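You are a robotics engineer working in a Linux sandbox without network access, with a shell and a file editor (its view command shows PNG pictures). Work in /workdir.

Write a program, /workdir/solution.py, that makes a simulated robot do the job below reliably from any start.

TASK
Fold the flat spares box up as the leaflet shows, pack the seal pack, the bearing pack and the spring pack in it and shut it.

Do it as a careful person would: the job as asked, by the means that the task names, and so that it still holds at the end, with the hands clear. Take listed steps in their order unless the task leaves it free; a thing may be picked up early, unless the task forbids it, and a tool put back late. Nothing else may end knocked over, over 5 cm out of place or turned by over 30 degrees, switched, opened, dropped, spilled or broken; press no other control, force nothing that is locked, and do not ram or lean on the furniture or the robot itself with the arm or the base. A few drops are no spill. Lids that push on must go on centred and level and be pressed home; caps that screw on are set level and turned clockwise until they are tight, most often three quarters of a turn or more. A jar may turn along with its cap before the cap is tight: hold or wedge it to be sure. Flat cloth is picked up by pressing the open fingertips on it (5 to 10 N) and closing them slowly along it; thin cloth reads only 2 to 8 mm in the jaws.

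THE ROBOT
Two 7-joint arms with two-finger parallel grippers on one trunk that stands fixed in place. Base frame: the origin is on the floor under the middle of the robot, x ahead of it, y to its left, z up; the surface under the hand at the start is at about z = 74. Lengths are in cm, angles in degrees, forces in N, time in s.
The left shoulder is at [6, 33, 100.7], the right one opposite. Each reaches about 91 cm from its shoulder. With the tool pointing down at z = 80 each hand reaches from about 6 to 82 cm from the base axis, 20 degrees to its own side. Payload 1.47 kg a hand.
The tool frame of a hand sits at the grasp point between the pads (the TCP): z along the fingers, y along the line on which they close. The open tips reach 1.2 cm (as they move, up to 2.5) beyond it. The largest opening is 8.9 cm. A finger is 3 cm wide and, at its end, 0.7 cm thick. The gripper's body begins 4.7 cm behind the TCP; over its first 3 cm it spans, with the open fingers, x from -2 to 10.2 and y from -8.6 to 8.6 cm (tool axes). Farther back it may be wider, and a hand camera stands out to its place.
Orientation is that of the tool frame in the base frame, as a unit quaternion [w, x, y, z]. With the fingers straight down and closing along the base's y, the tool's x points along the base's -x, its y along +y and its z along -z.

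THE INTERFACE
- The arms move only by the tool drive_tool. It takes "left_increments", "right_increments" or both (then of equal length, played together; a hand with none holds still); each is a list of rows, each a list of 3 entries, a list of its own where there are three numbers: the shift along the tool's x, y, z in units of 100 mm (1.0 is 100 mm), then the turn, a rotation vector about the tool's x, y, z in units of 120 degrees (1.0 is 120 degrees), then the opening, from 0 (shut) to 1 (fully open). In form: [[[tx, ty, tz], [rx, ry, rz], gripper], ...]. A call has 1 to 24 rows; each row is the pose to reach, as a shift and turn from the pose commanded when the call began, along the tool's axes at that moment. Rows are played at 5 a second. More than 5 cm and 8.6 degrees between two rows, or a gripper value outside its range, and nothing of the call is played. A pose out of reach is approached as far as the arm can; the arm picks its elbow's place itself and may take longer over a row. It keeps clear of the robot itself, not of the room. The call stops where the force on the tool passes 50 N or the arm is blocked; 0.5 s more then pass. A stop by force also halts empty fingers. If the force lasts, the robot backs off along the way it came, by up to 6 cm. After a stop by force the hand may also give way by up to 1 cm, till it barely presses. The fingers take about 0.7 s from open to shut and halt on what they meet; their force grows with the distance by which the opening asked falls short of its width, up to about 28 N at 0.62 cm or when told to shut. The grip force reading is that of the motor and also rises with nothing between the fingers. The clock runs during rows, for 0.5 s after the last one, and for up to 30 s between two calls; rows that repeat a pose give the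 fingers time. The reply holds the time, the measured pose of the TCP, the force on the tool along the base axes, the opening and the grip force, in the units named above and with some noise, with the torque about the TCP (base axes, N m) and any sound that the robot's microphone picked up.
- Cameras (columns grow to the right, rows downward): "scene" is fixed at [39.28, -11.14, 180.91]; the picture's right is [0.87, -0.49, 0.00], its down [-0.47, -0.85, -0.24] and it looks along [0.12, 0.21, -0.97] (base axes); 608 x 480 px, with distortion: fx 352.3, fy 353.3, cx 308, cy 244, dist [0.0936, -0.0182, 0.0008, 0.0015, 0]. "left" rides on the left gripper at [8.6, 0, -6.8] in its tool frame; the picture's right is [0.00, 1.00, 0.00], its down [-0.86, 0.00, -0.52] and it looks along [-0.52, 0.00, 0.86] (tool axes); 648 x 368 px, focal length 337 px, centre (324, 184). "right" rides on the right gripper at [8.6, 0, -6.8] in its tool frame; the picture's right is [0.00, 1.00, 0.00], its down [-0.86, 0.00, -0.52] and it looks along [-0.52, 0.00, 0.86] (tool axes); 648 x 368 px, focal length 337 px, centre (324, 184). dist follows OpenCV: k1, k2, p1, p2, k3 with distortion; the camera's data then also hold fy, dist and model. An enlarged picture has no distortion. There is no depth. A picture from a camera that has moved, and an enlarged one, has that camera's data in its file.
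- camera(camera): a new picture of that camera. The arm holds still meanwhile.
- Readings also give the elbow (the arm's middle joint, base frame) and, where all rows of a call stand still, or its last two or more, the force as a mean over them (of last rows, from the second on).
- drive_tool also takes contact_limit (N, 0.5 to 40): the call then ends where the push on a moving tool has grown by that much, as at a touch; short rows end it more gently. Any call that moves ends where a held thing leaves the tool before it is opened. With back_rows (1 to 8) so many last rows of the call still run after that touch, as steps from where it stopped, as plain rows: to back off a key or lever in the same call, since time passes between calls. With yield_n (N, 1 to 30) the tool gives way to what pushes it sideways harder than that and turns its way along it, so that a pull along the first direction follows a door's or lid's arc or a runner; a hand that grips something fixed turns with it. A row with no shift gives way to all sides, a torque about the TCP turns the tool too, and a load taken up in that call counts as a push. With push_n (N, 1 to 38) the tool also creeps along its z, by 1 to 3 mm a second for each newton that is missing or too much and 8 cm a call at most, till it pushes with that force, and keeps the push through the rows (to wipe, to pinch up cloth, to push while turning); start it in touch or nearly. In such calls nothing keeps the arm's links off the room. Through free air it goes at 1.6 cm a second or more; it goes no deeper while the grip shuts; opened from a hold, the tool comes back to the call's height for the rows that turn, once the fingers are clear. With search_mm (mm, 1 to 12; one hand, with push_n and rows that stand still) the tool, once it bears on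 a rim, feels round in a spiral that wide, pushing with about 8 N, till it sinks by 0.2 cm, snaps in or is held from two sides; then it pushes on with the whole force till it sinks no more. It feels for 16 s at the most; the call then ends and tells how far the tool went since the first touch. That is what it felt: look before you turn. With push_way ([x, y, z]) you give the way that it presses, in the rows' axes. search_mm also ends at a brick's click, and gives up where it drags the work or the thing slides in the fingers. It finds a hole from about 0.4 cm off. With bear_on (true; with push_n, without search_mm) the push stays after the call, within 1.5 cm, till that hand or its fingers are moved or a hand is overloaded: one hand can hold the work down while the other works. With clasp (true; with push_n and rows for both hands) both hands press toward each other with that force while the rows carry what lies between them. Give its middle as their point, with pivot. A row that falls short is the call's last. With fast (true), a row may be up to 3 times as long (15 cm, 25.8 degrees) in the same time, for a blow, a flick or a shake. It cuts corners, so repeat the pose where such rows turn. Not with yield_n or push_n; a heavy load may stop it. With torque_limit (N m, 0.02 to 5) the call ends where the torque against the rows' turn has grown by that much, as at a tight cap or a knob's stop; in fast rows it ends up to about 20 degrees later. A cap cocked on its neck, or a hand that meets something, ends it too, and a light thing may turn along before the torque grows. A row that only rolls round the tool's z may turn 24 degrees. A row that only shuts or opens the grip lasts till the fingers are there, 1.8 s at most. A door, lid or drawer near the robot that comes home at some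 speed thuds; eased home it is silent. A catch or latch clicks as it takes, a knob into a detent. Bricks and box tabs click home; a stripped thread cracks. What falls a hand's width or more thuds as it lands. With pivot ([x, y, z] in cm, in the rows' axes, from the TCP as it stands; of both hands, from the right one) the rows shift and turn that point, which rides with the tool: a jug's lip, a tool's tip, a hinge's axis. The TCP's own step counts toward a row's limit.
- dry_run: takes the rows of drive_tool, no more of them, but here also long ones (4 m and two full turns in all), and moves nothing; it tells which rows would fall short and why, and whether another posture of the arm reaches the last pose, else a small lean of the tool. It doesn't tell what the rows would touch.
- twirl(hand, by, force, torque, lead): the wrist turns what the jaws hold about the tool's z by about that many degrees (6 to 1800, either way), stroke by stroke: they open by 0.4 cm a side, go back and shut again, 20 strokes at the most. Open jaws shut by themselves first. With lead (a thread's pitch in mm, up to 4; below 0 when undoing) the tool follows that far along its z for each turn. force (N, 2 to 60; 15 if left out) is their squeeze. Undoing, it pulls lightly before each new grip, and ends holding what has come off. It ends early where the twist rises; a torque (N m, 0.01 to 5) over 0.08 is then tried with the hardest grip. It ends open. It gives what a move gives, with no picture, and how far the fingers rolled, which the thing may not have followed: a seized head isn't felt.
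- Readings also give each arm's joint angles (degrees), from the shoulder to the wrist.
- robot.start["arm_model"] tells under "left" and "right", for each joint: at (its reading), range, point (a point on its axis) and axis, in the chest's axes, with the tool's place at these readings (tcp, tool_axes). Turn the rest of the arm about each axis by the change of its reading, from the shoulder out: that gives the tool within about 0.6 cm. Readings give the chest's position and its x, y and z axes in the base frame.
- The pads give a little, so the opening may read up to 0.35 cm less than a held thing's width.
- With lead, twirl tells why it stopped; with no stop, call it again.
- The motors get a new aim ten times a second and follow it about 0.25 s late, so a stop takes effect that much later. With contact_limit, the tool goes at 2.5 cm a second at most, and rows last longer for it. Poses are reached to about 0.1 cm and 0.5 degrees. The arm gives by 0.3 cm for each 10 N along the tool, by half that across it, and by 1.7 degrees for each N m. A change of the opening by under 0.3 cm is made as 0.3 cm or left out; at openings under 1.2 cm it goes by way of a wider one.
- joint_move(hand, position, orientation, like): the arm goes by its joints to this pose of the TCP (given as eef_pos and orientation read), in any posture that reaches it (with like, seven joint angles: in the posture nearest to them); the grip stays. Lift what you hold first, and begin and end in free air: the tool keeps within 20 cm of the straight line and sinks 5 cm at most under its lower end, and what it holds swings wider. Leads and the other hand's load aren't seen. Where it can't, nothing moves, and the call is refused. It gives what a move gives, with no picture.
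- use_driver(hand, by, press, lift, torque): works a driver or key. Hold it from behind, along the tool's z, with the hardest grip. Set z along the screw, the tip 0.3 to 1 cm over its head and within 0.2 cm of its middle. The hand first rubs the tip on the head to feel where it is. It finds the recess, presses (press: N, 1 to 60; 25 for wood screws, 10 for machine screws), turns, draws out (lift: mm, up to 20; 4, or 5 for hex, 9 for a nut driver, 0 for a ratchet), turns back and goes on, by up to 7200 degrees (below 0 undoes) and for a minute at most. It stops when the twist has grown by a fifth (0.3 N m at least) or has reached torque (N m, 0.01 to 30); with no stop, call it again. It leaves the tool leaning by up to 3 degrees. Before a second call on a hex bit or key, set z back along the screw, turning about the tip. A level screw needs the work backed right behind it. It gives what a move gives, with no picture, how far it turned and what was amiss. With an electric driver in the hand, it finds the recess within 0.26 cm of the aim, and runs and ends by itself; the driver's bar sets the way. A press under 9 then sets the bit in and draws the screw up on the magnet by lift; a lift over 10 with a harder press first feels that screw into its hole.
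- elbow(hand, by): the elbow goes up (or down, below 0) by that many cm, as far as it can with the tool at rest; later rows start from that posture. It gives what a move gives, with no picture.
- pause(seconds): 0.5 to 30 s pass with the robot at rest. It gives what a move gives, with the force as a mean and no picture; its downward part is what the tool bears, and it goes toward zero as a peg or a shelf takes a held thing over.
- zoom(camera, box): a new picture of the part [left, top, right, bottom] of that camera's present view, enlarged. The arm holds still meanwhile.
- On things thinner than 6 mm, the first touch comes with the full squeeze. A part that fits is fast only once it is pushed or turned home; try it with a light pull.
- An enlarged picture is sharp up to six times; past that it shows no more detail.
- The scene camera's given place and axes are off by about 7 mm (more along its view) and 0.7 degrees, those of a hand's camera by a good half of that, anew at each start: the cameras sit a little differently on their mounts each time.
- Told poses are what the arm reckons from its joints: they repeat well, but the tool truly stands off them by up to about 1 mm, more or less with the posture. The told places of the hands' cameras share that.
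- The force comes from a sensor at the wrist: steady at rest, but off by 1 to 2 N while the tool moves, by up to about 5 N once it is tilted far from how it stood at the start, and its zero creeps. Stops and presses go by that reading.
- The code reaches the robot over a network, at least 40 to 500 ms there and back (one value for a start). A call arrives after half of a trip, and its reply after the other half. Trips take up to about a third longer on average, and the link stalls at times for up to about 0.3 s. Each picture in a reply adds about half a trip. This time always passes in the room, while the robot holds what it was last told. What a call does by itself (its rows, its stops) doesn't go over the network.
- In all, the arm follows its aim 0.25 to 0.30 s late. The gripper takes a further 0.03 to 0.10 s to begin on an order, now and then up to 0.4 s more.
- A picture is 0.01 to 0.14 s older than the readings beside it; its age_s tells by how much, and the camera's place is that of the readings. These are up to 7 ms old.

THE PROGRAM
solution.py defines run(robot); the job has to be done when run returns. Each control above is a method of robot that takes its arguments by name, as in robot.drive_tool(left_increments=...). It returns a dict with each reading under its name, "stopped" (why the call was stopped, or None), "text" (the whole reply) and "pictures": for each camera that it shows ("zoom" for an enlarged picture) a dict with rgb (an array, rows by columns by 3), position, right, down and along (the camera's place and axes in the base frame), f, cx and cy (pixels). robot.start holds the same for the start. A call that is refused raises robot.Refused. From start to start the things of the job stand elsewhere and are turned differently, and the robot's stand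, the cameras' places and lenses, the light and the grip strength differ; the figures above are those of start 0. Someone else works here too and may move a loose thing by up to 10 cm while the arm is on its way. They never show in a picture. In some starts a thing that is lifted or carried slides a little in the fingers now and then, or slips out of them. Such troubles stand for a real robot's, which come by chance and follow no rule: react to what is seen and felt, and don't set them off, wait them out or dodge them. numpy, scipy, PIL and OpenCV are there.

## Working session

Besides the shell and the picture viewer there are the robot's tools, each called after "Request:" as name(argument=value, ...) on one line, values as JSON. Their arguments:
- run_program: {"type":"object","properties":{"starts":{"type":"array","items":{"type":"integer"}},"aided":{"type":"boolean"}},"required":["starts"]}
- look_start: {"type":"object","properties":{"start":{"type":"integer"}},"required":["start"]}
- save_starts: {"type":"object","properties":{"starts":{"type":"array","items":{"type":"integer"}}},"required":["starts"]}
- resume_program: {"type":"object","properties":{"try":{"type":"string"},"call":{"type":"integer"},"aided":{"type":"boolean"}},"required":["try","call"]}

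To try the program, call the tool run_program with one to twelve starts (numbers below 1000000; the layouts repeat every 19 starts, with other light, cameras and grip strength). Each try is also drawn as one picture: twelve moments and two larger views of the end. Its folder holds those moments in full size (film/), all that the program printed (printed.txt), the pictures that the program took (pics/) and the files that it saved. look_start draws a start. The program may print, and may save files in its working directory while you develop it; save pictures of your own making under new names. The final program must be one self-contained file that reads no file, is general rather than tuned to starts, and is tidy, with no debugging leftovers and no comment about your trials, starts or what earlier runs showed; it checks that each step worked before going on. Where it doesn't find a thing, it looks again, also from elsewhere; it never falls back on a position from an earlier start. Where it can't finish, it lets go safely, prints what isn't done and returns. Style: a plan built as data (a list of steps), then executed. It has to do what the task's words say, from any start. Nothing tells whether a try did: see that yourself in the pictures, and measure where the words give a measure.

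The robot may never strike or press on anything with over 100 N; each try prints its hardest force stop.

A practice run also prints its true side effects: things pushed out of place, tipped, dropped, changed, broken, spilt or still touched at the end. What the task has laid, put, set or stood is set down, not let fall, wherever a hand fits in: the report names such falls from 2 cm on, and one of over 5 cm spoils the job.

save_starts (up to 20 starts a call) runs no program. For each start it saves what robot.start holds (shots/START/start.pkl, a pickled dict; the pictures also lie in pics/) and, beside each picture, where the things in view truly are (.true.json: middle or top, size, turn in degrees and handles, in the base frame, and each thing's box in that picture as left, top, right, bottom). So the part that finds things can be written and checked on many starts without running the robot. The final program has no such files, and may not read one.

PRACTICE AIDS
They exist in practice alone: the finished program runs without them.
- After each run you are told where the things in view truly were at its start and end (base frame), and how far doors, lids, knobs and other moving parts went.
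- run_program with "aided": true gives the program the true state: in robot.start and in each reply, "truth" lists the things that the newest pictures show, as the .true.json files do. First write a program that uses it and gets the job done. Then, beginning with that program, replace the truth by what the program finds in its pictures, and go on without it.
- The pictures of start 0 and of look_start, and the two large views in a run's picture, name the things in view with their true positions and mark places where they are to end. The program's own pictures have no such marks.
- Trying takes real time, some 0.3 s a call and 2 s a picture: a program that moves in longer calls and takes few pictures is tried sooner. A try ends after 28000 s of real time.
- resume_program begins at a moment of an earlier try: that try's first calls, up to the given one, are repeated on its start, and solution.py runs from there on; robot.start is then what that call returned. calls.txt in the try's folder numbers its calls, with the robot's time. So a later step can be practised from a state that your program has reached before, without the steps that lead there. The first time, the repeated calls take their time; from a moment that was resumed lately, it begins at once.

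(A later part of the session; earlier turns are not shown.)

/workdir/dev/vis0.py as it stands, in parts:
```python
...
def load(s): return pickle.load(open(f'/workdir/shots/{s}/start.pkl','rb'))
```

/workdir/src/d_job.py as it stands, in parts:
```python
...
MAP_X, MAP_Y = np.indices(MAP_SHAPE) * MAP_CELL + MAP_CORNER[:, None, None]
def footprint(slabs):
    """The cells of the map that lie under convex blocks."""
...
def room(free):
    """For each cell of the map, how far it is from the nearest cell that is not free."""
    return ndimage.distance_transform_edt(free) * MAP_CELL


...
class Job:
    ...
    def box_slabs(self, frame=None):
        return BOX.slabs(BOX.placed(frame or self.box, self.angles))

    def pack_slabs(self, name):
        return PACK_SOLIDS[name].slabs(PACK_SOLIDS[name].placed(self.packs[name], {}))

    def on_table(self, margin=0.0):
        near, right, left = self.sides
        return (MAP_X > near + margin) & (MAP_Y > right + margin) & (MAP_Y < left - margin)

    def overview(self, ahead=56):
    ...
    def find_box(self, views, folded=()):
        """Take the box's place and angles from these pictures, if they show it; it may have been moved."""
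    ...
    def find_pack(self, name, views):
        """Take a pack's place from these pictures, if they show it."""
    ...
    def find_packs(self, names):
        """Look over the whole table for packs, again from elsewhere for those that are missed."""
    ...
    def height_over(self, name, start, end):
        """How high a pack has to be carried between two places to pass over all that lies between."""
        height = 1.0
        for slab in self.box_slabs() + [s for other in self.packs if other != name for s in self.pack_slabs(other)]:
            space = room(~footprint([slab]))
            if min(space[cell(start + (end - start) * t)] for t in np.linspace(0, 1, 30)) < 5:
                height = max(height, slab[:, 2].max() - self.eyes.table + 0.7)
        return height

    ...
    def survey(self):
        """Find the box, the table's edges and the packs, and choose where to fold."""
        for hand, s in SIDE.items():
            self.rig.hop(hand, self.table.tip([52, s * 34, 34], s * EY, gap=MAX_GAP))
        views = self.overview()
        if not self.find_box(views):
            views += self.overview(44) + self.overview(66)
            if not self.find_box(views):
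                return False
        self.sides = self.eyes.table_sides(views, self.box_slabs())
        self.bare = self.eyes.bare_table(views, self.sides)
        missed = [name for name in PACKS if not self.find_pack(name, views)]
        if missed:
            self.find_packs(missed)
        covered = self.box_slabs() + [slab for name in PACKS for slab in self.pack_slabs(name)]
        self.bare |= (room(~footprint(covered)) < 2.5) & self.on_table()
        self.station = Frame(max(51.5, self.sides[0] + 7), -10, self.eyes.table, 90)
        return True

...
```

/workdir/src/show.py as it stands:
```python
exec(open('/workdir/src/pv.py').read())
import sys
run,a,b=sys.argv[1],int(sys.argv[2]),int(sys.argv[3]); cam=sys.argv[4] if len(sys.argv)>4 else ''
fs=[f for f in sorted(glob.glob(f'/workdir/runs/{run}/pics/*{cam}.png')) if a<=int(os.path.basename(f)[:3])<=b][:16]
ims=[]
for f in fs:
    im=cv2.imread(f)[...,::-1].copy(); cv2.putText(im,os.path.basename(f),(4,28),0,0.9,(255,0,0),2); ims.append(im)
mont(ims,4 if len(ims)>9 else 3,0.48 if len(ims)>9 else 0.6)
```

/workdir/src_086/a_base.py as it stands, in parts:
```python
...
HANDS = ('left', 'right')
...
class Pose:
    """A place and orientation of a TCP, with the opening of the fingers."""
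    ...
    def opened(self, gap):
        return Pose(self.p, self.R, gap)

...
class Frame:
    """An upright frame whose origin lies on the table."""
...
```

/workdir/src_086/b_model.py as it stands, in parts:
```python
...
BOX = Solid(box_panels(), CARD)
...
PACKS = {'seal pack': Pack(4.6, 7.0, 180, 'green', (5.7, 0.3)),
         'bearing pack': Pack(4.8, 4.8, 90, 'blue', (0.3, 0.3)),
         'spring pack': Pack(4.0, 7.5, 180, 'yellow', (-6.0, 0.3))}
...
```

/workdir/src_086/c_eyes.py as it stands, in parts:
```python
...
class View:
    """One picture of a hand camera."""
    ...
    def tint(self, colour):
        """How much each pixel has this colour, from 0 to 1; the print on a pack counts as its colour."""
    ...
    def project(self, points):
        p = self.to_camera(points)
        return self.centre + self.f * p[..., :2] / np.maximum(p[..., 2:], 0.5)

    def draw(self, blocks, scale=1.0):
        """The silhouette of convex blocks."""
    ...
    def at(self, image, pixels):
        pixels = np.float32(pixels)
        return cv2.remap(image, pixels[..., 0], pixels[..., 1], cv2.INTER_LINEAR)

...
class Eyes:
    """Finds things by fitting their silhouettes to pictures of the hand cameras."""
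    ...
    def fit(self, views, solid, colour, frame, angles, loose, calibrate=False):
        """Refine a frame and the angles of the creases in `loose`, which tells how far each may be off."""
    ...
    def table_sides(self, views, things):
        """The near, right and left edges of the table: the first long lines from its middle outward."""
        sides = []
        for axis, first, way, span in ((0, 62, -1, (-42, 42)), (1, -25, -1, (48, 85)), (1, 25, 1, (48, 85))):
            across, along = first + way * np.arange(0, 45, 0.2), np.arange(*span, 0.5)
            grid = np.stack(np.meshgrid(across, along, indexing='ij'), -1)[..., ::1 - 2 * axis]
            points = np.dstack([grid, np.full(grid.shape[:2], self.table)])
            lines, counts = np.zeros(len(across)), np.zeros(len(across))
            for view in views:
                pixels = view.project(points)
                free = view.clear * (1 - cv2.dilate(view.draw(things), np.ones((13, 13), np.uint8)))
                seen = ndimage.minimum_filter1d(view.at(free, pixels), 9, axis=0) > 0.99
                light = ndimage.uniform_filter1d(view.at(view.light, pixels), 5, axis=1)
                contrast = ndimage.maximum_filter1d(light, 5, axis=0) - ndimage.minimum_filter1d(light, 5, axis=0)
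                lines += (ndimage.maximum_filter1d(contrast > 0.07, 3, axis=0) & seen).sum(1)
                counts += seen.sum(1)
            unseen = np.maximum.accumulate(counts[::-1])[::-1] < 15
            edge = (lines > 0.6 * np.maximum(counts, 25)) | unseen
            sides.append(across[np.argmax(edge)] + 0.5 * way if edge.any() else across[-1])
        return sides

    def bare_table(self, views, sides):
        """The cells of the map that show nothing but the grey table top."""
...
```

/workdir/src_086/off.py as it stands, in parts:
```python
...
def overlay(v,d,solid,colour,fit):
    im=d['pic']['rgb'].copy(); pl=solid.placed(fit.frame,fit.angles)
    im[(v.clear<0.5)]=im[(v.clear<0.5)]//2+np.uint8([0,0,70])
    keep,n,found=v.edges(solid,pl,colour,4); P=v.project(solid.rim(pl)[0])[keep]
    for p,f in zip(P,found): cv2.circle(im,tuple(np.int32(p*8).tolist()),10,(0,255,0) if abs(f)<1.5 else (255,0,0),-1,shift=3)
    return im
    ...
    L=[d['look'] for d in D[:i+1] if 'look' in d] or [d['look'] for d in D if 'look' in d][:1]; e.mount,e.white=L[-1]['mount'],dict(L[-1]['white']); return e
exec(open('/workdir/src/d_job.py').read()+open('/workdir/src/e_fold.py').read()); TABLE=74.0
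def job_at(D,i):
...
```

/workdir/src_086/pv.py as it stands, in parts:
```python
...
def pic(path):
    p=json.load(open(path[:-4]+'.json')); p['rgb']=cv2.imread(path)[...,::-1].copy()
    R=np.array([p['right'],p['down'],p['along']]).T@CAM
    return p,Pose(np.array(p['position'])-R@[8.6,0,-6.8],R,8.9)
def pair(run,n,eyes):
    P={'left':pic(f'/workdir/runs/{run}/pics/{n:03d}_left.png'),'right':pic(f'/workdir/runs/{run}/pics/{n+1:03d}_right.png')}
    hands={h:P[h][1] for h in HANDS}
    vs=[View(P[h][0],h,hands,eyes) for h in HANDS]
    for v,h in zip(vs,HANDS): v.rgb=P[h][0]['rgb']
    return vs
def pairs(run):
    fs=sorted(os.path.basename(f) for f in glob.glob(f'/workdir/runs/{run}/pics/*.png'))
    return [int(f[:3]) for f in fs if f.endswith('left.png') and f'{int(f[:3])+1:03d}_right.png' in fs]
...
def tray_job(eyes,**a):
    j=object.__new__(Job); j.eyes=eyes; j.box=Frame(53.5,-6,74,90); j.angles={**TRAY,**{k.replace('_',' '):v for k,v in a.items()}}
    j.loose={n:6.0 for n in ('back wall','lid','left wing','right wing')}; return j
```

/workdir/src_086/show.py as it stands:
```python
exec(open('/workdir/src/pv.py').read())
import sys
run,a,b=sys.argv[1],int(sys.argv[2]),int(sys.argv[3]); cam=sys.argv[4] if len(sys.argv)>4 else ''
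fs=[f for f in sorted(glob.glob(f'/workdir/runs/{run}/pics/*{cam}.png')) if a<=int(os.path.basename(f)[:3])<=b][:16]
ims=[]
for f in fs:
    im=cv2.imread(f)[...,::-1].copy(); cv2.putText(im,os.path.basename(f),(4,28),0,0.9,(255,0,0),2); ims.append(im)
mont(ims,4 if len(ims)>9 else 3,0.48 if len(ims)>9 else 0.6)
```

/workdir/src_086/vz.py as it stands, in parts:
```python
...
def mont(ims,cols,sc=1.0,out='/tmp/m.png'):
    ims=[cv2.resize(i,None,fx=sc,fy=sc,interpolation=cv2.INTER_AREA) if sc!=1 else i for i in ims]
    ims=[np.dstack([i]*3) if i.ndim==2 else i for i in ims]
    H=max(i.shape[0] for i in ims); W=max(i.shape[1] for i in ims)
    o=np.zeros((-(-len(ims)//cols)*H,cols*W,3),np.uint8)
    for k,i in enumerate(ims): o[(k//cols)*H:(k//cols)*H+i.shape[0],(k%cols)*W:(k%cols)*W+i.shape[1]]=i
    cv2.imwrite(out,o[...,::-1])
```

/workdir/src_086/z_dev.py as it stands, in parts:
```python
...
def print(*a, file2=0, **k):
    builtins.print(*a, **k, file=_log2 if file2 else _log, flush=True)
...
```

```bash
cd /workdir/src
./py show.py 086_start230 0 32; sed -n 1,237p c_eyes.py
```

```text
# ---------------------------------------------------------------- seeing

TINTS = {'card': (30, 12, 0.34), 'yellow': (52, 17, 0.5), 'green': (153, 30, 0.25), 'blue': (220, 25, 0.32)}
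MAP_CORNER, MAP_CELL, MAP_SHAPE = np.array([15.0, -75.0]), 0.5, (180, 300)
Fit = namedtuple('Fit', 'frame angles share count')


def hand_blocks(pose):
    """The corners of blocks that enclose a gripper, its camera and its wrist."""
    half = pose.gap / 2
    spans = [((-2.3, 4.1), (-5.3, 5.3), (7.0, 30)), ((-5.6, 0), (-2.1, 2.1), (10.4, 15.3)),
             ((3, 12), (-2.2, 2.2), (9.0, 14))]
    for s in (1, -1):
        spans += [((-1.7, 1.7), (s * (half - 0.2), s * (half + 1.5)), (-0.2, 5.5)),
                  ((-1.7, 1.7), (s * half, s * min(half + 5.3, 8.9)), (4.3, 9))]
    blocks = [np.array([(x, y, tip_reach(pose.gap) - up) for x in xs for y in ys for up in ups])
              for xs, ys, ups in spans]
    return [block @ pose.R.T + pose.p for block in blocks]


def unclip(rgb):
    """Put back what bright light clips: the red of the card, and the depth of the yellow pack's colour."""
    red, green, blue = rgb.transpose(2, 0, 1)
    pale = (red > 0.97) & (green > 0.99)
    card = (red > 0.97) & ~pale & (green > 1.2 * blue) & (green < 1.55 * blue)
    return np.dstack([np.where(card, np.maximum(red, 1.2 * green), red), green,
                      np.where(pale, np.maximum(2.5 * blue - 1.5, 0.2), blue)])


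class View:
    """One picture of a hand camera."""

    def __init__(self, picture, hand, hands, eyes):
        self.hand, self.eyes = hand, eyes
        self.position = np.array(picture['position'], float)
        self.axes = np.array([picture['right'], picture['down'], picture['along']], float)
        self.f, self.centre = picture['f'], np.array([picture['cx'], picture['cy']]) - 0.5
        rgb = np.asarray(picture['rgb'], np.float32) / 255
        self.shape = rgb.shape[:2]
        own = hand_blocks(hands[hand])
        self.clear = 1.0 - self.draw(own[3:] + hand_blocks(hands[OTHER[hand]])).astype(np.float32)
        if hand not in eyes.white:
            high, low = rgb.max(2), rgb.min(2)
            grey = rgb[(high > 0.25) & (high < 0.96) & (high - low < 0.25 * high)]
            eyes.white[hand] = np.median(grey / grey.mean(1, keepdims=True), 0) if len(grey) else np.float32(1)
        self.hsv = cv2.cvtColor(unclip(cv2.GaussianBlur(rgb, (0, 0), 0.7)) / eyes.white[hand], cv2.COLOR_RGB2HSV)
        self.light = np.log(self.hsv[..., 2] + 0.05)
        self.tints = {}

    def tint(self, colour):
        """How much each pixel has this colour, from 0 to 1; the print on a pack counts as its colour."""
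        if colour not in self.tints:
            middle, width, full = TINTS[colour]
            hue, saturation, value = self.hsv.transpose(2, 0, 1)
            near = np.clip((width - np.abs(wrap(hue - middle))) / 4, 0, 1)
            tint = near * np.clip(saturation * value / (value + 0.04) / full, 0, 1)
            if colour != 'card':
                tint[ndimage.binary_erosion(ndimage.binary_fill_holes(tint > 0.4), iterations=2)] = 1
            self.tints[colour] = tint
        return self.tints[colour]

    def camera(self):
        """The camera's place and axes, with the error of its mount taken out."""
        mount = self.eyes.mount[self.hand]
        axes = cv2.Rodrigues(mount[3:])[0] @ self.axes
        return self.position - mount[:3] @ axes, axes

    def to_camera(self, points):
        position, axes = self.camera()
        return (points - position) @ axes.T

    def project(self, points):
        p = self.to_camera(points)
        return self.centre + self.f * p[..., :2] / np.maximum(p[..., 2:], 0.5)

    def draw(self, blocks, scale=1.0):
        """The silhouette of convex blocks."""
        mask = np.zeros([round(n * scale) for n in self.shape], np.uint8)
        for block in blocks:
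            if self.to_camera(block)[:, 2].max() > 1:
                pixels = np.clip((self.project(block) + 0.5) * scale - 0.5, -20000, 20000)
                cv2.fillConvexPoly(mask, cv2.convexHull(np.int32(pixels * 8)), 1, shift=3)
        return mask

    def at(self, image, pixels):
        pixels = np.float32(pixels)
        return cv2.remap(image, pixels[..., 0], pixels[..., 1], cv2.INTER_LINEAR)

    def from_above(self, image, level):
        """An image laid onto the map of a level plane, and where the plane is seen."""
        cells = np.stack(np.indices(MAP_SHAPE), -1) * MAP_CELL + MAP_CORNER
        pixels = self.project(np.dstack([cells, np.full(MAP_SHAPE, level)]))
        return self.at(image, pixels), self.at(self.clear, pixels) > 0.99

    def edges(self, solid, placed, colour, reach):
        """Where the outline of a colour lies near the silhouette of a solid.

        Gives the rim samples on the silhouette, their outward normals in the picture and how many pixels
        outward the edge was found (nan where there is none).
        """
        points, tangents = solid.rim(placed)
        pixels = self.project(points)
        along = self.project(points + 0.05 * tangents) - pixels
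        normals = along[:, ::-1] * [1, -1] / (np.linalg.norm(along, axis=1, keepdims=True) + 1e-9)
        mask = self.draw(solid.slabs(placed), 2)
        inside = self.at(mask, 2 * (pixels[:, None] + normals[:, None] * np.c_[[-4, -1, 1, 4]]) + 0.5) > 0
        flip = inside[:, 2] & ~inside[:, :2].any(1)
        keep = np.flatnonzero(flip | (inside[:, 1] & ~inside[:, 2:].any(1)))
        normals[flip] *= -1
        if not len(keep):
            return keep, normals[keep], np.zeros(0)
        offsets = np.arange(-reach - 2.0, reach + 2.1, 0.5)
        lines = pixels[keep, None] + normals[keep, None] * offsets[:, None]
        clear, tint = self.at(self.clear, lines), self.at(self.tint(colour), lines)
        fall = np.clip(tint[:, :-1] - tint[:, 1:], 0, None) * (np.minimum(clear[:, :-1], clear[:, 1:]) > 0.99)
        middles = offsets[1:] - 0.25
        strength = ndimage.uniform_filter1d(fall, 7, axis=1) * 7
        where = ndimage.uniform_filter1d(fall * middles, 7, axis=1) * 7 / (strength + 1e-6)
        best = np.argmax(strength * (1 - 0.5 * np.abs(middles) / (reach + 2)), 1)
        rows = np.arange(len(keep))
        found = np.where(strength[rows, best] > 0.4, where[rows, best], np.nan)
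        shown = clear[:, np.abs(offsets) <= 3].min(1) > 0.99
        return keep[shown], normals[keep[shown]], found[shown]


class Eyes:
    """Finds things by fitting their silhouettes to pictures of the hand cameras."""

    def __init__(self, rig, table):
        self.rig, self.table = rig, table
        self.mount = {h: np.zeros(6) for h in HANDS}
        self.white = {}

    def view(self, hand):
        picture = self.rig.call('camera', camera=hand)['pictures'][hand]
        return View(picture, hand, {h: self.rig.measured(h) for h in HANDS}, self)

    def search(self, views, solid, colour, guess, angles, yaws, allowed=None):
        """The frame, at one of these yaws, in which a solid best covers the pixels of its colour."""
        level = guess.origin[2] + solid.thickness / 2
        maps = []
        for view in views:
            tint, seen = view.from_above(view.tint(colour), level)
            maps.append(np.float32((2 * tint - 1) * seen))
        half = int(np.abs(np.vstack(list(solid.corners.values()))[:, :2]).max() * 1.3 / MAP_CELL) + 8
        maps = [np.pad(m, half) for m in maps]
        best = -np.inf, guess
        for yaw in yaws:
            slabs = solid.slabs(solid.placed(Frame(*guess.origin, yaw), angles))
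            score = np.zeros(MAP_SHAPE, np.float32)
            for view, colours in zip(views, maps):
                eye = view.camera()[0]
                shape = np.zeros((2 * half + 1,) * 2, np.uint8)
                for slab in slabs:
                    cast = eye + (slab - eye) * (eye[2] - level) / np.maximum(eye[2] - slab[:, 2:], 3)
                    cells = (cast - guess.origin)[:, 1::-1] / MAP_CELL + half
                    cv2.fillConvexPoly(shape, cv2.convexHull(np.int32(cells * 8)), 1, shift=3)
                template = 2 * np.float32(shape) - cv2.dilate(shape, np.ones((7, 7), np.uint8))
                score += cv2.matchTemplate(colours, template, cv2.TM_CCORR)
            if allowed is not None:
                score[~allowed] = -np.inf
            cell = np.unravel_index(np.argmax(score), MAP_SHAPE)
            if score[cell] > best[0]:
                best = score[cell], Frame(*(MAP_CORNER + np.array(cell) * MAP_CELL), guess.origin[2], yaw)
        return best[1]

    @staticmethod
    def overlap(views, solid, colour, frame, angles):
        slabs = solid.slabs(solid.placed(frame, angles))
        total = 0.0
        for view in views:
            mask = view.draw(slabs, 0.5)
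            total += float((((2 * view.tint(colour) - 1) * view.clear)[::2, ::2] * mask).sum())
        return total

    def fit(self, views, solid, colour, frame, angles, loose, calibrate=False):
        """Refine a frame and the angles of the creases in `loose`, which tells how far each may be off."""
        angles, hinges = dict(angles), list(loose)
        n = 3 + len(hinges)
        spread = np.r_[5, 5, 0.3, np.radians([loose[name] for name in hinges])]
        moved = np.zeros(n)
        if calibrate:
            spread = np.r_[spread, np.tile([0.4] * 3 + [0.008] * 3, 2)]
            moved = np.r_[moved, self.mount['left'], self.mount['right']]
        for reach in (24, 16, 10, 7, 5, 4, 4) if solid is BOX else (24, 16, 14, 14, 14):
            placed = solid.placed(frame, angles)
            points = solid.rim(placed)[0]
            H, b, misses = np.diag(spread ** -2.0), -moved / spread ** 2, []
            for view in views:
                keep, normals, found = view.edges(solid, placed, colour, reach)
                P, p = points[keep], view.to_camera(points[keep])
                slope = view.f / p[:, 2:] * np.c_[normals, -(normals * p[:, :2]).sum(1) / p[:, 2]]
                pull = slope @ view.camera()[1]
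                J = np.zeros((len(keep), len(spread)))
                J[:, :2], J[:, 2] = pull[:, :2], np.cross(P - frame.origin, pull)[:, 2]
                for k, name in enumerate(hinges):
                    _, _, pivot, axis = placed[name]
                    J[:, 3 + k] = np.cross(P - pivot, pull) @ axis * solid.swings[name][keep]
                if calibrate:
                    k = n + 6 * HANDS.index(view.hand)
                    J[:, k:k + 6] = np.c_[slope, np.cross(p, slope)]
                miss = np.nan_to_num(found, nan=99)
                weight = np.clip(1 - (miss / (0.8 * reach)) ** 2, 0, 1) ** 2 / (0.5 * reach) ** 2
                H, b = H + J.T @ (J * weight[:, None]), b + J.T @ (weight * miss)
                misses += list(np.abs(miss) * np.maximum(p[:, 2], 25) / view.f)
            step = np.linalg.solve(H, b)
            moved = moved + step
            frame = Frame(*(frame.origin + [step[0], step[1], 0]), frame.yaw + math.degrees(step[2]))
            for k, name in enumerate(hinges):
                angles[name] = angles.get(name, 0.0) + math.degrees(step[3 + k])
            if calibrate:
                self.mount = {'left': moved[n:n + 6], 'right': moved[n + 6:]}
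        hits = np.array(misses) < (0.2 if solid is BOX and self.mount['left'].any() else 0.5)
        return Fit(frame, angles, hits.mean() if len(hits) else 0.0, int(hits.sum()))

    @staticmethod
    def cut_edge(views, frame, angles, name):
        """The angle at which a panel's outer edge across the flutes lies on the dashes of cut card, or None."""
        outline = np.array(BOX.panels[name].outline)
        edges = [(a, b) for a, b in zip(outline, np.roll(outline, -1, 0)) if abs(b - a)[1] > 3 * abs(b - a)[0]]
        scan = np.arange(-40.0 if 'ear' in name else 0.0 if name == 'flap' else 40.0, 126)
        places = [BOX.placed(frame, {**angles, name: a})[name][:3] for a in scan]
        for view in sorted(views, key=lambda v: np.linalg.norm((v.position - places[0][2])[:2])):
            ends = max(edges, key=lambda e: abs(sum(e)[0] + SIDE[view.hand]))
            count = int(np.linalg.norm(ends[1] - ends[0]) / 0.07)
            edge = np.c_[np.linspace(*ends, count), np.full(count, CARD / 2)]
            lines = np.array([edge @ R.T + t for R, t, _ in places])
            pixels = view.project(lines)
            light = view.at(view.light, pixels)
            dashes = np.abs(light - ndimage.gaussian_filter1d(light, 5, axis=1)).mean(1)
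            dashes *= view.at(view.clear, pixels).min(1) > 0.99
            if view.to_camera(lines[0, 0])[2] > 15 and dashes.max() > max(0.055, 3 * np.median(dashes)):
                return float(scan[np.argmax(dashes)])
        return None
```

View /tmp/m.png

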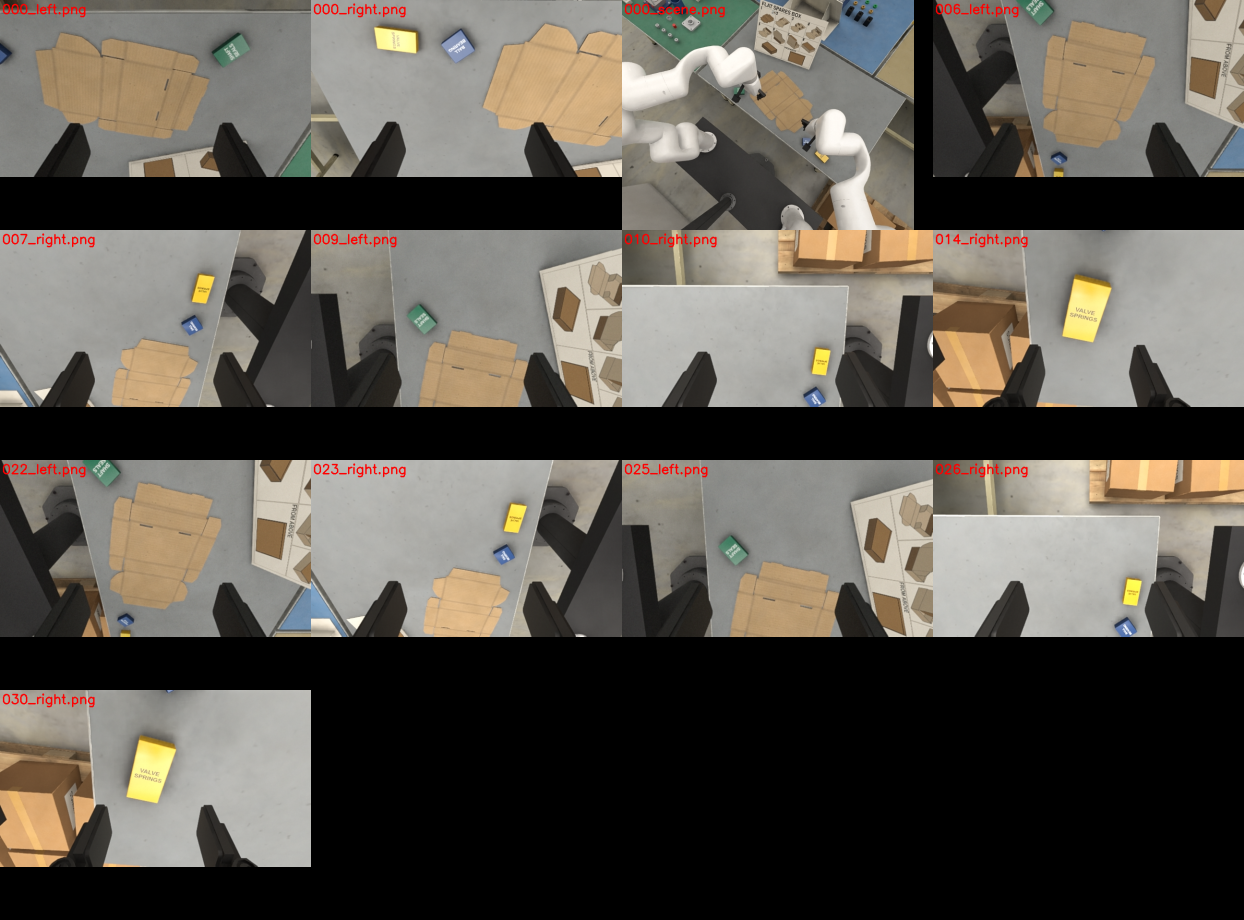

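```bash
cd /workdir/src; cat > /tmp/a.py <<'E'
exec(open('/workdir/src/pv.py').read())
run='086_start230'
eyes=Eyes(None,74.0); vs=pair(run,6,eyes); print(eyes.white)
ims=[]
for n in (14,30):
    p,pose=pic(f'/workdir/runs/{run}/pics/{n:03d}_right.png'); pose.gap=6.6
    v=View(p,'right',{'right':pose,'left':Pose([48,36,104],pose.R,0)},eyes)
    rgb=p['rgb']; 
    if n==14:
        for y in range(100,240,12): print([tuple(rgb[y,x].tolist()) for x in (290,305,340,350)], v.hsv[y,340].round(2))
    j=tray_job(eyes); j.box=Frame(58,18,74,168); j.angles=dict.fromkeys(BOX.hinges,0.0); j.packs={'spring pack':Frame(43.3,-27.5,74,0)}; j.sides=[36,-55,55]
    print(j.find_pack('spring pack',[v]),j.packs['spring pack'].origin,j.packs['spring pack'].yaw)
    ims+=[rgb,np.uint8(np.dstack([v.tint('yellow')]*3)*255)]
mont(ims,2,0.8)
E
./py /tmp/a.py
```

```text
{'left': array([1.01, 1.01, 0.98], dtype=float32), 'right': array([1.01, 1.01, 0.98], dtype=float32)}
[(94, 93, 90), (148, 113, 30), (89, 85, 78), (94, 92, 87)] [32.81  0.13  0.35]
[(114, 97, 64), (255, 220, 97), (182, 141, 31), (157, 120, 32)] [43.86  0.79  0.74]
[(248, 210, 104), (255, 230, 119), (255, 226, 96), (255, 230, 105)] [48.92  0.61  0.99]
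[(255, 239, 145), (255, 244, 154), (255, 234, 121), (255, 238, 128)] [50.47  0.51  0.99]
[(255, 240, 147), (255, 243, 149), (255, 244, 143), (255, 245, 147)] [53.69  0.43  0.99]
[(255, 244, 148), (255, 244, 151), (255, 245, 151), (255, 246, 152)] [53.62  0.4   0.99]
[(237, 217, 144), (255, 242, 148), (254, 244, 147), (255, 244, 148)] [53.93  0.4   0.99]
[(255, 237, 139), (255, 241, 143), (181, 166, 100), (201, 179, 116)] [49.04  0.4   0.79]
[(255, 240, 134), (255, 240, 135), (255, 246, 143), (136, 133, 129)] [55.15  0.43  0.99]
[(255, 240, 123), (254, 239, 126), (255, 243, 136), (146, 145, 140)] [53.18  0.45  0.98]
[(255, 232, 101), (255, 236, 106), (154, 149, 141), (158, 157, 153)] [33.63  0.09  0.61]
[(152, 149, 144), (148, 145, 141), (163, 162, 159), (169, 168, 164)] [339.07   0.01   0.64]
True [ 43.22 -27.79  74.  ] 172.29232762103322
True [ 43.24 -27.78  74.  ] 172.2830544082043
```

View /tmp/m.png

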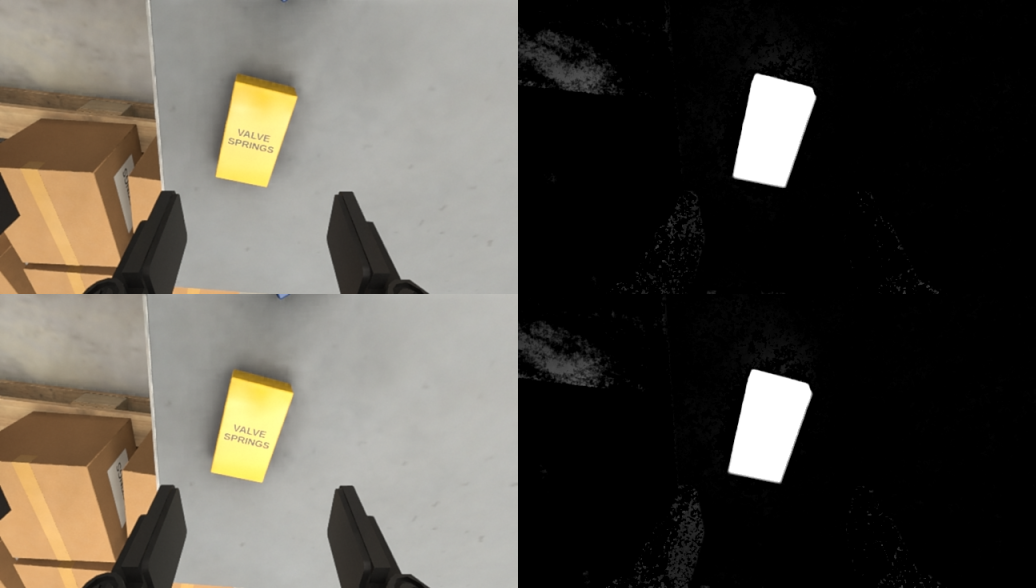

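```bash
cd /workdir/src; cat > /tmp/a.py <<'E'
exec(open('/workdir/src/pv.py').read())
run='086_start230'
eyes=Eyes(None,74.0); vs=pair(run,6,eyes)+pair(run,9,eyes)
j=tray_job(eyes); j.box=None; j.angles=dict.fromkeys(BOX.hinges,0.0); j.loose={}; j.packs={}
print(j.find_box(vs), j.box.origin, j.box.yaw); j.sides=eyes.table_sides(vs,j.box_slabs()); print(j.sides)
for n in PACKS: print(n,j.find_pack(n,vs), n in j.packs and (j.packs[n].origin,j.packs[n].yaw))
p,pose=pic(f'/workdir/runs/{run}/pics/014_right.png'); pose.gap=6.6; print(pose.p)
v=View(p,'right',{'right':pose,'left':Pose([48,36,104],pose.R,0)},eyes)
print(j.find_pack('spring pack',[v]),j.packs['spring pack'].origin,j.packs['spring pack'].yaw)
E
./py /tmp/a.py; sed -n 8,32p ../runs/086_start230/calls.txt | tr '\n' ';'
```

```text
True [57.88 18.1  74.  ] 168.01127561686235
[np.float64(44.7), np.float64(-48.3), np.float64(62.300000000000004)]
seal pack True (array([43.98, 39.36, 74.  ]), 41.67716377561135)
bearing pack True (array([ 44.78, -15.64,  74.  ]), 36.08859471038198)
spring pack True (array([ 43.77, -27.26,  74.  ]), 6.728616933235031)
[ 43.69 -27.31  84.74]
False [ 43.77 -27.26  74.  ] 6.728616933235031
8 14.0 s camera;9 21.1 s drive_tool;10 23.5 s drive_tool;11 23.5 s camera;12 25.0 s drive_tool;13 26.4 s drive_tool;14 27.5 s drive_tool;15 32.9 s drive_tool;16 34.4 s drive_tool;17 34.5 s camera;18 34.6 s camera;19 36.2 s drive_tool;20 36.2 s camera;21 36.3 s camera;22 41.9 s drive_tool;23 44.5 s drive_tool;24 44.5 s camera;25 46.1 s drive_tool;26 47.5 s drive_tool;27 48.5 s drive_tool;28 53.9 s drive_tool;29 55.3 s drive_tool;30 55.4 s camera;31 55.5 s camera;32 57.0 s drive_tool;
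```

```bash
cd /workdir/src; cat > /tmp/a.py <<'E'
exec(open('/workdir/src/pv.py').read())
run='086_start230'
eyes=Eyes(None,74.0); views=pair(run,6,eyes)+pair(run,9,eyes)
j=tray_job(eyes); j.box=None; j.angles=dict.fromkeys(BOX.hinges,0.0); j.loose={}; j.packs={}
j.find_box(views); things=j.box_slabs(); self=eyes; print(np.vstack(things).min(0))
axis, first, way, span=(0, 62, -1, (-42, 42))
across, along = first + way * np.arange(0, 45, 0.2), np.arange(*span, 0.5)
grid = np.stack(np.meshgrid(across, along, indexing='ij'), -1)[..., ::1 - 2 * axis]
points = np.dstack([grid, np.full(grid.shape[:2], self.table)])
lines, counts = np.zeros(len(across)), np.zeros(len(across)); ims=[]
for view in views:
    pixels = view.project(points)
    free = view.clear * (1 - cv2.dilate(view.draw(things), np.ones((13, 13), np.uint8)))
    seen = ndimage.minimum_filter1d(view.at(free, pixels), 9, axis=0) > 0.99
    light = ndimage.uniform_filter1d(view.at(view.light, pixels), 5, axis=1)
    contrast = ndimage.maximum_filter1d(light, 5, axis=0) - ndimage.minimum_filter1d(light, 5, axis=0)
    L=(ndimage.maximum_filter1d(contrast > 0.07, 3, axis=0) & seen)
    lines += L.sum(1); counts += seen.sum(1)
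    im=view.at(view.rgb,pixels).copy(); im[~seen]//=3; im[L]=im[L]//2+np.uint8([127,0,0]); ims.append(cv2.resize(im,(420,225)))
print([(round(a,1),int(l),int(c)) for a,l,c in zip(across,lines,counts) if l>0.45*max(c,25) and a>33])
mont(ims,2,1.2)
E
./py /tmp/a.py
```

```text
[40.25 -9.9  74.  ]
[(np.float64(46.6), 92, 195), (np.float64(46.4), 93, 195), (np.float64(46.2), 95, 195), (np.float64(46.0), 95, 195), (np.float64(45.8), 98, 195), (np.float64(45.6), 105, 196), (np.float64(45.4), 108, 196), (np.float64(45.2), 119, 197), (np.float64(45.0), 120, 200), (np.float64(44.8), 114, 200), (np.float64(44.6), 108, 201), (np.float64(44.4), 98, 202), (np.float64(37.2), 155, 323), (np.float64(37.0), 158, 321), (np.float64(36.8), 264, 319), (np.float64(36.6), 302, 319), (np.float64(36.4), 316, 319), (np.float64(36.2), 316, 319), (np.float64(36.0), 284, 319), (np.float64(35.8), 220, 319), (np.float64(35.6), 180, 319), (np.float64(35.4), 146, 303), (np.float64(35.2), 114, 251)]
```

View /tmp/m.png

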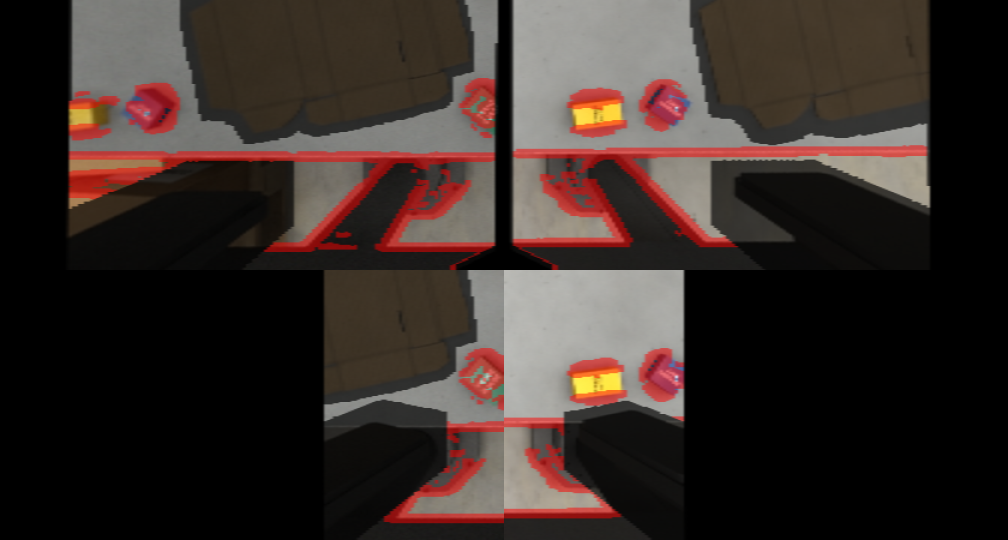

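```bash
cd /workdir/src; cat > /tmp/b.py <<'E'
exec(open('/workdir/src/pv.py').read())
import pickle, multiprocessing as mp
runs={}
for d in sorted(glob.glob('/workdir/runs/0[678]*_start*')):
    r=os.path.basename(d)
    try: P=pairs(r)
    except Exception: continue
    if P[:2]==[6,9] and json.load(open(d+'/pics/009_left.json'))['position'][1]>45: runs[int(r.split('start')[1])]=r
def prof(self,views,things):
    out=[]
    for axis, first, way, span in ((0, 62, -1, (-42, 42)), (1, -25, -1, (48, 85)), (1, 25, 1, (48, 85))):
        across, along = first + way * np.arange(0, 45, 0.2), np.arange(*span, 0.5)
        grid = np.stack(np.meshgrid(across, along, indexing='ij'), -1)[..., ::1 - 2 * axis]
        points = np.dstack([grid, np.full(grid.shape[:2], self.table)])
        lines, counts = np.zeros(len(across)), np.zeros(len(across))
        for view in views:
            pixels = view.project(points)
            free = view.clear * (1 - cv2.dilate(view.draw(things), np.ones((13, 13), np.uint8)))
            seen = ndimage.minimum_filter1d(view.at(free, pixels), 9, axis=0) > 0.99
            light = ndimage.uniform_filter1d(view.at(view.light, pixels), 5, axis=1)
            contrast = ndimage.maximum_filter1d(light, 5, axis=0) - ndimage.minimum_filter1d(light, 5, axis=0)
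            lines += (ndimage.maximum_filter1d(contrast > 0.07, 3, axis=0) & seen).sum(1); counts += seen.sum(1)
        out.append((across,lines,counts))
    return out
def one(a):
    s,r=a; eyes=Eyes(None,74.0); vs=pair(r,6,eyes)+pair(r,9,eyes)
    j=tray_job(eyes); j.box=None; j.angles=dict.fromkeys(BOX.hinges,0.0); j.loose={}; j.packs={}
    if not j.find_box(vs): return s,r,None
    j.sides=eyes.table_sides(vs,j.box_slabs())
    for n in PACKS: j.find_pack(n,vs)
    return s,r,dict(box=(*j.box.origin,j.box.yaw),sides=j.sides,prof=prof(eyes,vs,j.box_slabs()),ext=(np.vstack(j.box_slabs()).min(0),np.vstack(j.box_slabs()).max(0)),packs={n:f.origin for n,f in j.packs.items()})
cv2.setNumThreads(1)
with mp.get_context('fork').Pool(os.cpu_count()) as p: R=p.map(one,sorted(runs.items()))
pickle.dump(R,open('/tmp/sides.pkl','wb')); print(len(R),os.cpu_count())
E
time ./py /tmp/b.py; cat > /tmp/c.py <<'E'
import pickle,numpy as np,collections
R=pickle.load(open('/tmp/sides.pkl','rb')); L=collections.defaultdict(list)
for s,r,d in R: L[s%19].append((s,d))
for k in sorted(L):
    o=f'{k:2d} '
    for i in range(3):
        v=np.array([d['sides'][i] for s,d in L[k] if d]); m=np.median(v); pk=[];fa=[]
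        for s,d in L[k]:
            a,l,c=d['prof'][i]; f=l/np.maximum(c,25); way=np.sign(a[1]-a[0])
            pk.append(f[abs(a-m)<1.6].max()); fa.append(f[(m-a)*way>2.5].max())
        o+=f'| {v.min():5.1f}..{v.max():5.1f} peak≥{min(pk):.2f} false≤{max(fa):.2f} '
    d=L[k][0][1]; print(o,len(L[k]),'box',d['ext'][0][:2].round(),d['ext'][1][1].round(),[len(d['packs']) for s,d in L[k] if len(d['packs'])<3])
E
python3 /tmp/c.py
```

```text
44 2
 0 |  36.1.. 36.7 peak≥0.96 false≤0.36 | -49.3..-48.3 peak≥1.00 false≤0.18 |  62.3.. 62.5 peak≥0.07 false≤0.46  3 box [ 37. -10.] 28.0 []
 2 |  36.5.. 44.7 peak≥0.32 false≤0.60 | -48.3..-48.1 peak≥1.00 false≤0.01 |  62.3.. 62.7 peak≥0.00 false≤0.36  2 box [40. -9.] 37.0 []
 3 |  40.9.. 41.9 peak≥1.00 false≤0.36 | -58.3..-57.9 peak≥1.00 false≤0.52 |  60.3.. 60.9 peak≥1.00 false≤0.26  3 box [ 43. -21.] 25.0 []
 4 |  41.9.. 41.9 peak≥1.00 false≤0.16 | -62.7..-62.7 peak≥0.00 false≤0.39 |  55.5.. 55.5 peak≥1.00 false≤0.00  1 box [ 37. -31.] -1.0 []
 5 |  35.9.. 36.3 peak≥0.90 false≤0.26 | -62.7..-62.3 peak≥0.00 false≤0.32 |  55.7.. 56.3 peak≥1.00 false≤0.29  3 box [ 31. -28.] 13.0 []
 6 |  35.9.. 36.7 peak≥1.00 false≤0.38 | -54.3..-53.1 peak≥1.00 false≤0.42 |  62.5.. 62.9 peak≥0.03 false≤0.22  3 box [ 36. -15.] 32.0 [2]
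 7 |  31.1.. 31.3 peak≥0.99 false≤0.27 | -53.9..-53.5 peak≥1.00 false≤0.13 |  62.3.. 62.5 peak≥0.00 false≤0.30  3 box [ 29. -10.] 37.0 []
 8 |  36.5.. 36.5 peak≥1.00 false≤0.24 | -62.5..-62.5 peak≥0.00 false≤0.56 |  56.3.. 56.3 peak≥1.00 false≤0.16  1 box [ 41. -30.] -0.0 []
 9 |  35.9.. 36.7 peak≥1.00 false≤0.21 | -58.3..-58.1 peak≥1.00 false≤0.37 |  60.7.. 61.1 peak≥1.00 false≤0.18  2 box [ 33. -25.] 10.0 []
10 |  31.3.. 31.3 peak≥0.97 false≤0.15 | -48.7..-48.7 peak≥1.00 false≤0.03 |  62.5.. 62.5 peak≥0.12 false≤0.26  2 box [35. -9.] 31.0 []
real	0m32.072s
user	0m56.637s
sys	0m0.581s
Traceback (most recent call last):
  File "/tmp/c.py", line 9, in <module>
    a,l,c=d['prof'][i]; f=l/np.maximum(c,25); way=np.sign(a[1]-a[0])
          ~^^^^^^^^
TypeError: 'NoneType' object is not subscriptable
```

```bash
cd /workdir/src; python3 - <<'E'
s=open('c_eyes.py').read()
s=s.replace("edge = (lines > 0.6 * np.maximum(counts, 25)) | unseen","edge = (lines > 0.72 * np.maximum(counts, 25)) | unseen")
open('c_eyes.py','w').write(s)
s=open('d_job.py').read()
old=s[s.index("        self.sides = self.eyes.table_sides(views, self.box_slabs())"):s.index("        self.station = Frame(max(51.5")]
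new='''        for _ in range(2):  # once the packs are known, their edges cannot pass for the table's
            self.sides = self.eyes.table_sides(views, self.all_slabs())
            missed = [name for name in PACKS if not self.find_pack(name, views)]
        if missed:
            self.find_packs(missed)
        under_things = (room(~footprint(self.all_slabs())) < 2.5) & self.on_table()
        self.bare = self.eyes.bare_table(views, self.sides) | under_things
'''
s=s.replace(old,new)
s=s.replace('''    def on_table(self, margin=0.0):
        near, right, left = self.sides
        return (MAP_X > near + margin) & (MAP_Y > right + margin) & (MAP_Y < left - margin)
''','''    def all_slabs(self, but=None):
        return self.box_slabs() + [slab for name in self.packs if name != but for slab in self.pack_slabs(name)]

    def on_table(self):
        near, right, left = self.sides
        return (MAP_X > near) & (MAP_Y > right) & (MAP_Y < left)
''')
s=s.replace("for slab in self.box_slabs() + [s for other in self.packs if other != name for s in self.pack_slabs(other)]:","for slab in self.all_slabs(but=name):")
open('d_job.py','w').write(s)
E
grep -n "on_table(" *.py | grep -v "on_table()"; sed -i 's/^    j.sides=eyes.table_sides(vs,j.box_slabs())$/    for _ in range(2): j.sides=eyes.table_sides(vs,j.all_slabs()); [j.find_pack(n,vs) for n in PACKS]/; s/prof=prof(eyes,vs,j.box_slabs())/prof=prof(eyes,vs,j.all_slabs())/' /tmp/b.py; ./py /tmp/b.py; sed -i 's/^for s,r,d in R: L\[s%19\].append((s,d))/for s,r,d in R:\n    if d: L[s%19].append((s,d))\n    if not d or len(d["packs"])<3: print(r,d and list(d["packs"]))/' /tmp/c.py; python3 /tmp/c.py
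```

```text
d_job.py:69:    def on_table(self):
44 2
074_start30 None
082_start215 ['seal pack', 'spring pack']
086_start261 ['seal pack', 'spring pack']
 0 |  35.9.. 36.7 peak≥0.96 false≤0.08 | -49.3..-48.3 peak≥1.00 false≤0.03 |  62.3.. 62.5 peak≥0.07 false≤0.35  3 box [ 37. -10.] 28.0 []
 2 |  36.3.. 36.3 peak≥0.99 false≤0.04 | -48.3..-48.1 peak≥1.00 false≤0.01 |  62.3.. 62.7 peak≥0.00 false≤0.36  2 box [40. -9.] 37.0 []
 3 |  40.9.. 41.9 peak≥1.00 false≤0.08 | -58.5..-58.1 peak≥1.00 false≤0.11 |  60.5.. 60.9 peak≥1.00 false≤0.06  3 box [ 43. -21.] 25.0 []
 4 |  41.9.. 41.9 peak≥1.00 false≤0.02 | -62.7..-62.7 peak≥0.00 false≤0.06 |  55.5.. 55.5 peak≥1.00 false≤0.00  1 box [ 37. -31.] -1.0 []
 5 |  35.9.. 36.3 peak≥0.90 false≤0.10 | -62.7..-62.3 peak≥0.00 false≤0.07 |  55.7.. 56.5 peak≥1.00 false≤0.29  3 box [ 31. -28.] 13.0 []
 6 |  35.7.. 36.7 peak≥1.00 false≤0.19 | -54.3..-53.1 peak≥1.00 false≤0.39 |  62.5.. 62.9 peak≥0.03 false≤0.10  3 box [ 36. -15.] 32.0 [2]
 7 |  31.1.. 31.3 peak≥0.99 false≤0.02 | -53.9..-53.5 peak≥1.00 false≤0.02 |  62.3.. 62.5 peak≥0.00 false≤0.30  3 box [ 29. -10.] 37.0 []
 8 |  36.3.. 36.3 peak≥1.00 false≤0.05 | -62.5..-62.5 peak≥0.00 false≤0.04 |  56.3.. 56.3 peak≥1.00 false≤0.06  1 box [ 41. -30.] -0.0 []
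 9 |  35.9.. 36.7 peak≥1.00 false≤0.09 | -58.3..-58.1 peak≥1.00 false≤0.03 |  60.9.. 61.1 peak≥1.00 false≤0.08  2 box [ 33. -25.] 10.0 []
10 |  31.3.. 31.3 peak≥0.97 false≤0.04 | -48.7..-48.7 peak≥1.00 false≤0.03 |  62.5.. 62.5 peak≥0.12 false≤0.26  2 box [35. -9.] 31.0 []
11 |  40.7.. 40.7 peak≥0.91 false≤0.03 | -53.7..-53.7 peak≥1.00 false≤0.02 |  62.7.. 62.7 peak≥0.00 false≤0.04  1 box [ 37. -10.] 21.0 []
12 |  41.7.. 42.1 peak≥1.00 false≤0.01 | -58.7..-58.3 peak≥1.00 false≤0.03 |  60.5.. 61.1 peak≥1.00 false≤0.09  2 box [ 33. -31.] 11.0 []
13 |  40.9.. 41.3 peak≥1.00 false≤0.07 | -58.5..-58.3 peak≥1.00 false≤0.10 |  60.3.. 61.3 peak≥1.00 false≤0.16  3 box [ 32. -18.] 21.0 []
14 |  46.1.. 46.5 peak≥0.97 false≤0.26 | -62.7..-62.3 peak≥0.00 false≤0.19 |  55.3.. 56.5 peak≥1.00 false≤0.04  6 box [ 47. -18.] 28.0 [2]
15 |  35.7.. 36.5 peak≥0.99 false≤0.03 | -58.5..-57.9 peak≥1.00 false≤0.22 |  60.5.. 60.9 peak≥1.00 false≤0.17  3 box [ 41. -31.] 14.0 []
16 |  31.3.. 31.5 peak≥1.00 false≤0.03 | -48.7..-48.3 peak≥1.00 false≤0.00 |  62.5.. 62.5 peak≥0.12 false≤0.15  2 box [24.  1.] 33.0 []
18 |  36.3.. 36.5 peak≥0.93 false≤0.03 | -62.7..-62.5 peak≥0.00 false≤0.12 |  55.7.. 56.3 peak≥1.00 false≤0.14  3 box [ 35. -32.] 15.0 []
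```

```bash
cd /workdir/src; cat > /tmp/a.py <<'E'
exec(open('/workdir/src/pv.py').read())
run='086_start261'
P=pairs(run); z=[]
for n in P[:40]:
    p,pose=pic(f'/workdir/runs/{run}/pics/{n:03d}_left.png'); z.append((n,int(pose.p[2])))
print(z)
E
./py /tmp/a.py
```

```text
[(6, 109), (9, 109), (13, 109), (16, 109), (19, 109), (23, 109), (26, 109), (29, 109), (61, 109), (64, 109), (74, 103), (84, 103), (94, 103), (104, 103), (114, 103), (123, 103), (127, 109), (130, 109), (133, 98), (137, 106), (140, 90), (143, 100), (146, 98), (150, 106), (153, 90), (156, 100), (159, 98), (163, 106), (166, 90), (169, 100), (176, 76), (189, 76), (197, 76), (205, 98), (217, 98), (225, 98), (234, 98), (244, 98), (250, 98), (258, 76)]
```

```bash
cd /workdir/src; cat > /tmp/a.py <<'E'
exec(open('/workdir/src/pv.py').read())
run='086_start261'
def pair2(run,n,eyes,gap):
    P={'left':pic(f'/workdir/runs/{run}/pics/{n:03d}_left.png'),'right':pic(f'/workdir/runs/{run}/pics/{n+1:03d}_right.png')}
    hands={h:P[h][1].opened(gap) for h in HANDS}
    vs=[View(P[h][0],h,hands,eyes) for h in HANDS]
    for v,h in zip(vs,HANDS): v.rgb=P[h][0]['rgb']
    return vs
eyes=Eyes(None,74.0); pair(run,6,eyes); print(eyes.white)
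j=tray_job(eyes); j.box=Frame(53.5,-10,74,90); j.angles=dict.fromkeys(BOX.hinges,0.0); j.loose={}
for ns in ((133,137,140,143),(146,150,153,156),(159,163,166,169)):
    eyes.mount={h:np.zeros(6) for h in HANDS}; views=[]
    for n in ns:
        views+=pair2(run,n,eyes,0); j.find_box(views[-2:])
    for _ in range(2): fit=eyes.fit(views,BOX,'card',j.box,{},{},calibrate=True); j.box=fit.frame
    print(fit.share,fit.count,eyes.mount)
ims=[]
for v in views[:2]+views[4:6]: ims+=[overlay(v,{'pic':{'rgb':v.rgb}},BOX,'card',fit),np.uint8(np.dstack([v.tint('card')]*3)*255)]
mont(ims,4,0.55)
E
./py /tmp/a.py
```

```text
{'left': array([0.99, 1.01, 1.  ], dtype=float32), 'right': array([0.97, 1.02, 1.01], dtype=float32)}
0.9023224043715847 1321 {'left': array([-0.  , -0.33, -0.46,  0.01,  0.01, -0.  ]), 'right': array([ 0.3 , -0.14, -0.61,  0.  ,  0.01, -0.  ])}
0.8900273224043715 1303 {'left': array([ 0.05, -0.36, -0.46,  0.01,  0.01, -0.  ]), 'right': array([ 0.33, -0.11, -0.61,  0.  ,  0.01, -0.  ])}
0.8850033624747814 1316 {'left': array([-0.01, -0.41, -0.46,  0.01,  0.01, -0.  ]), 'right': array([ 0.35, -0.08, -0.62,  0.01,  0.01, -0.  ])}
```

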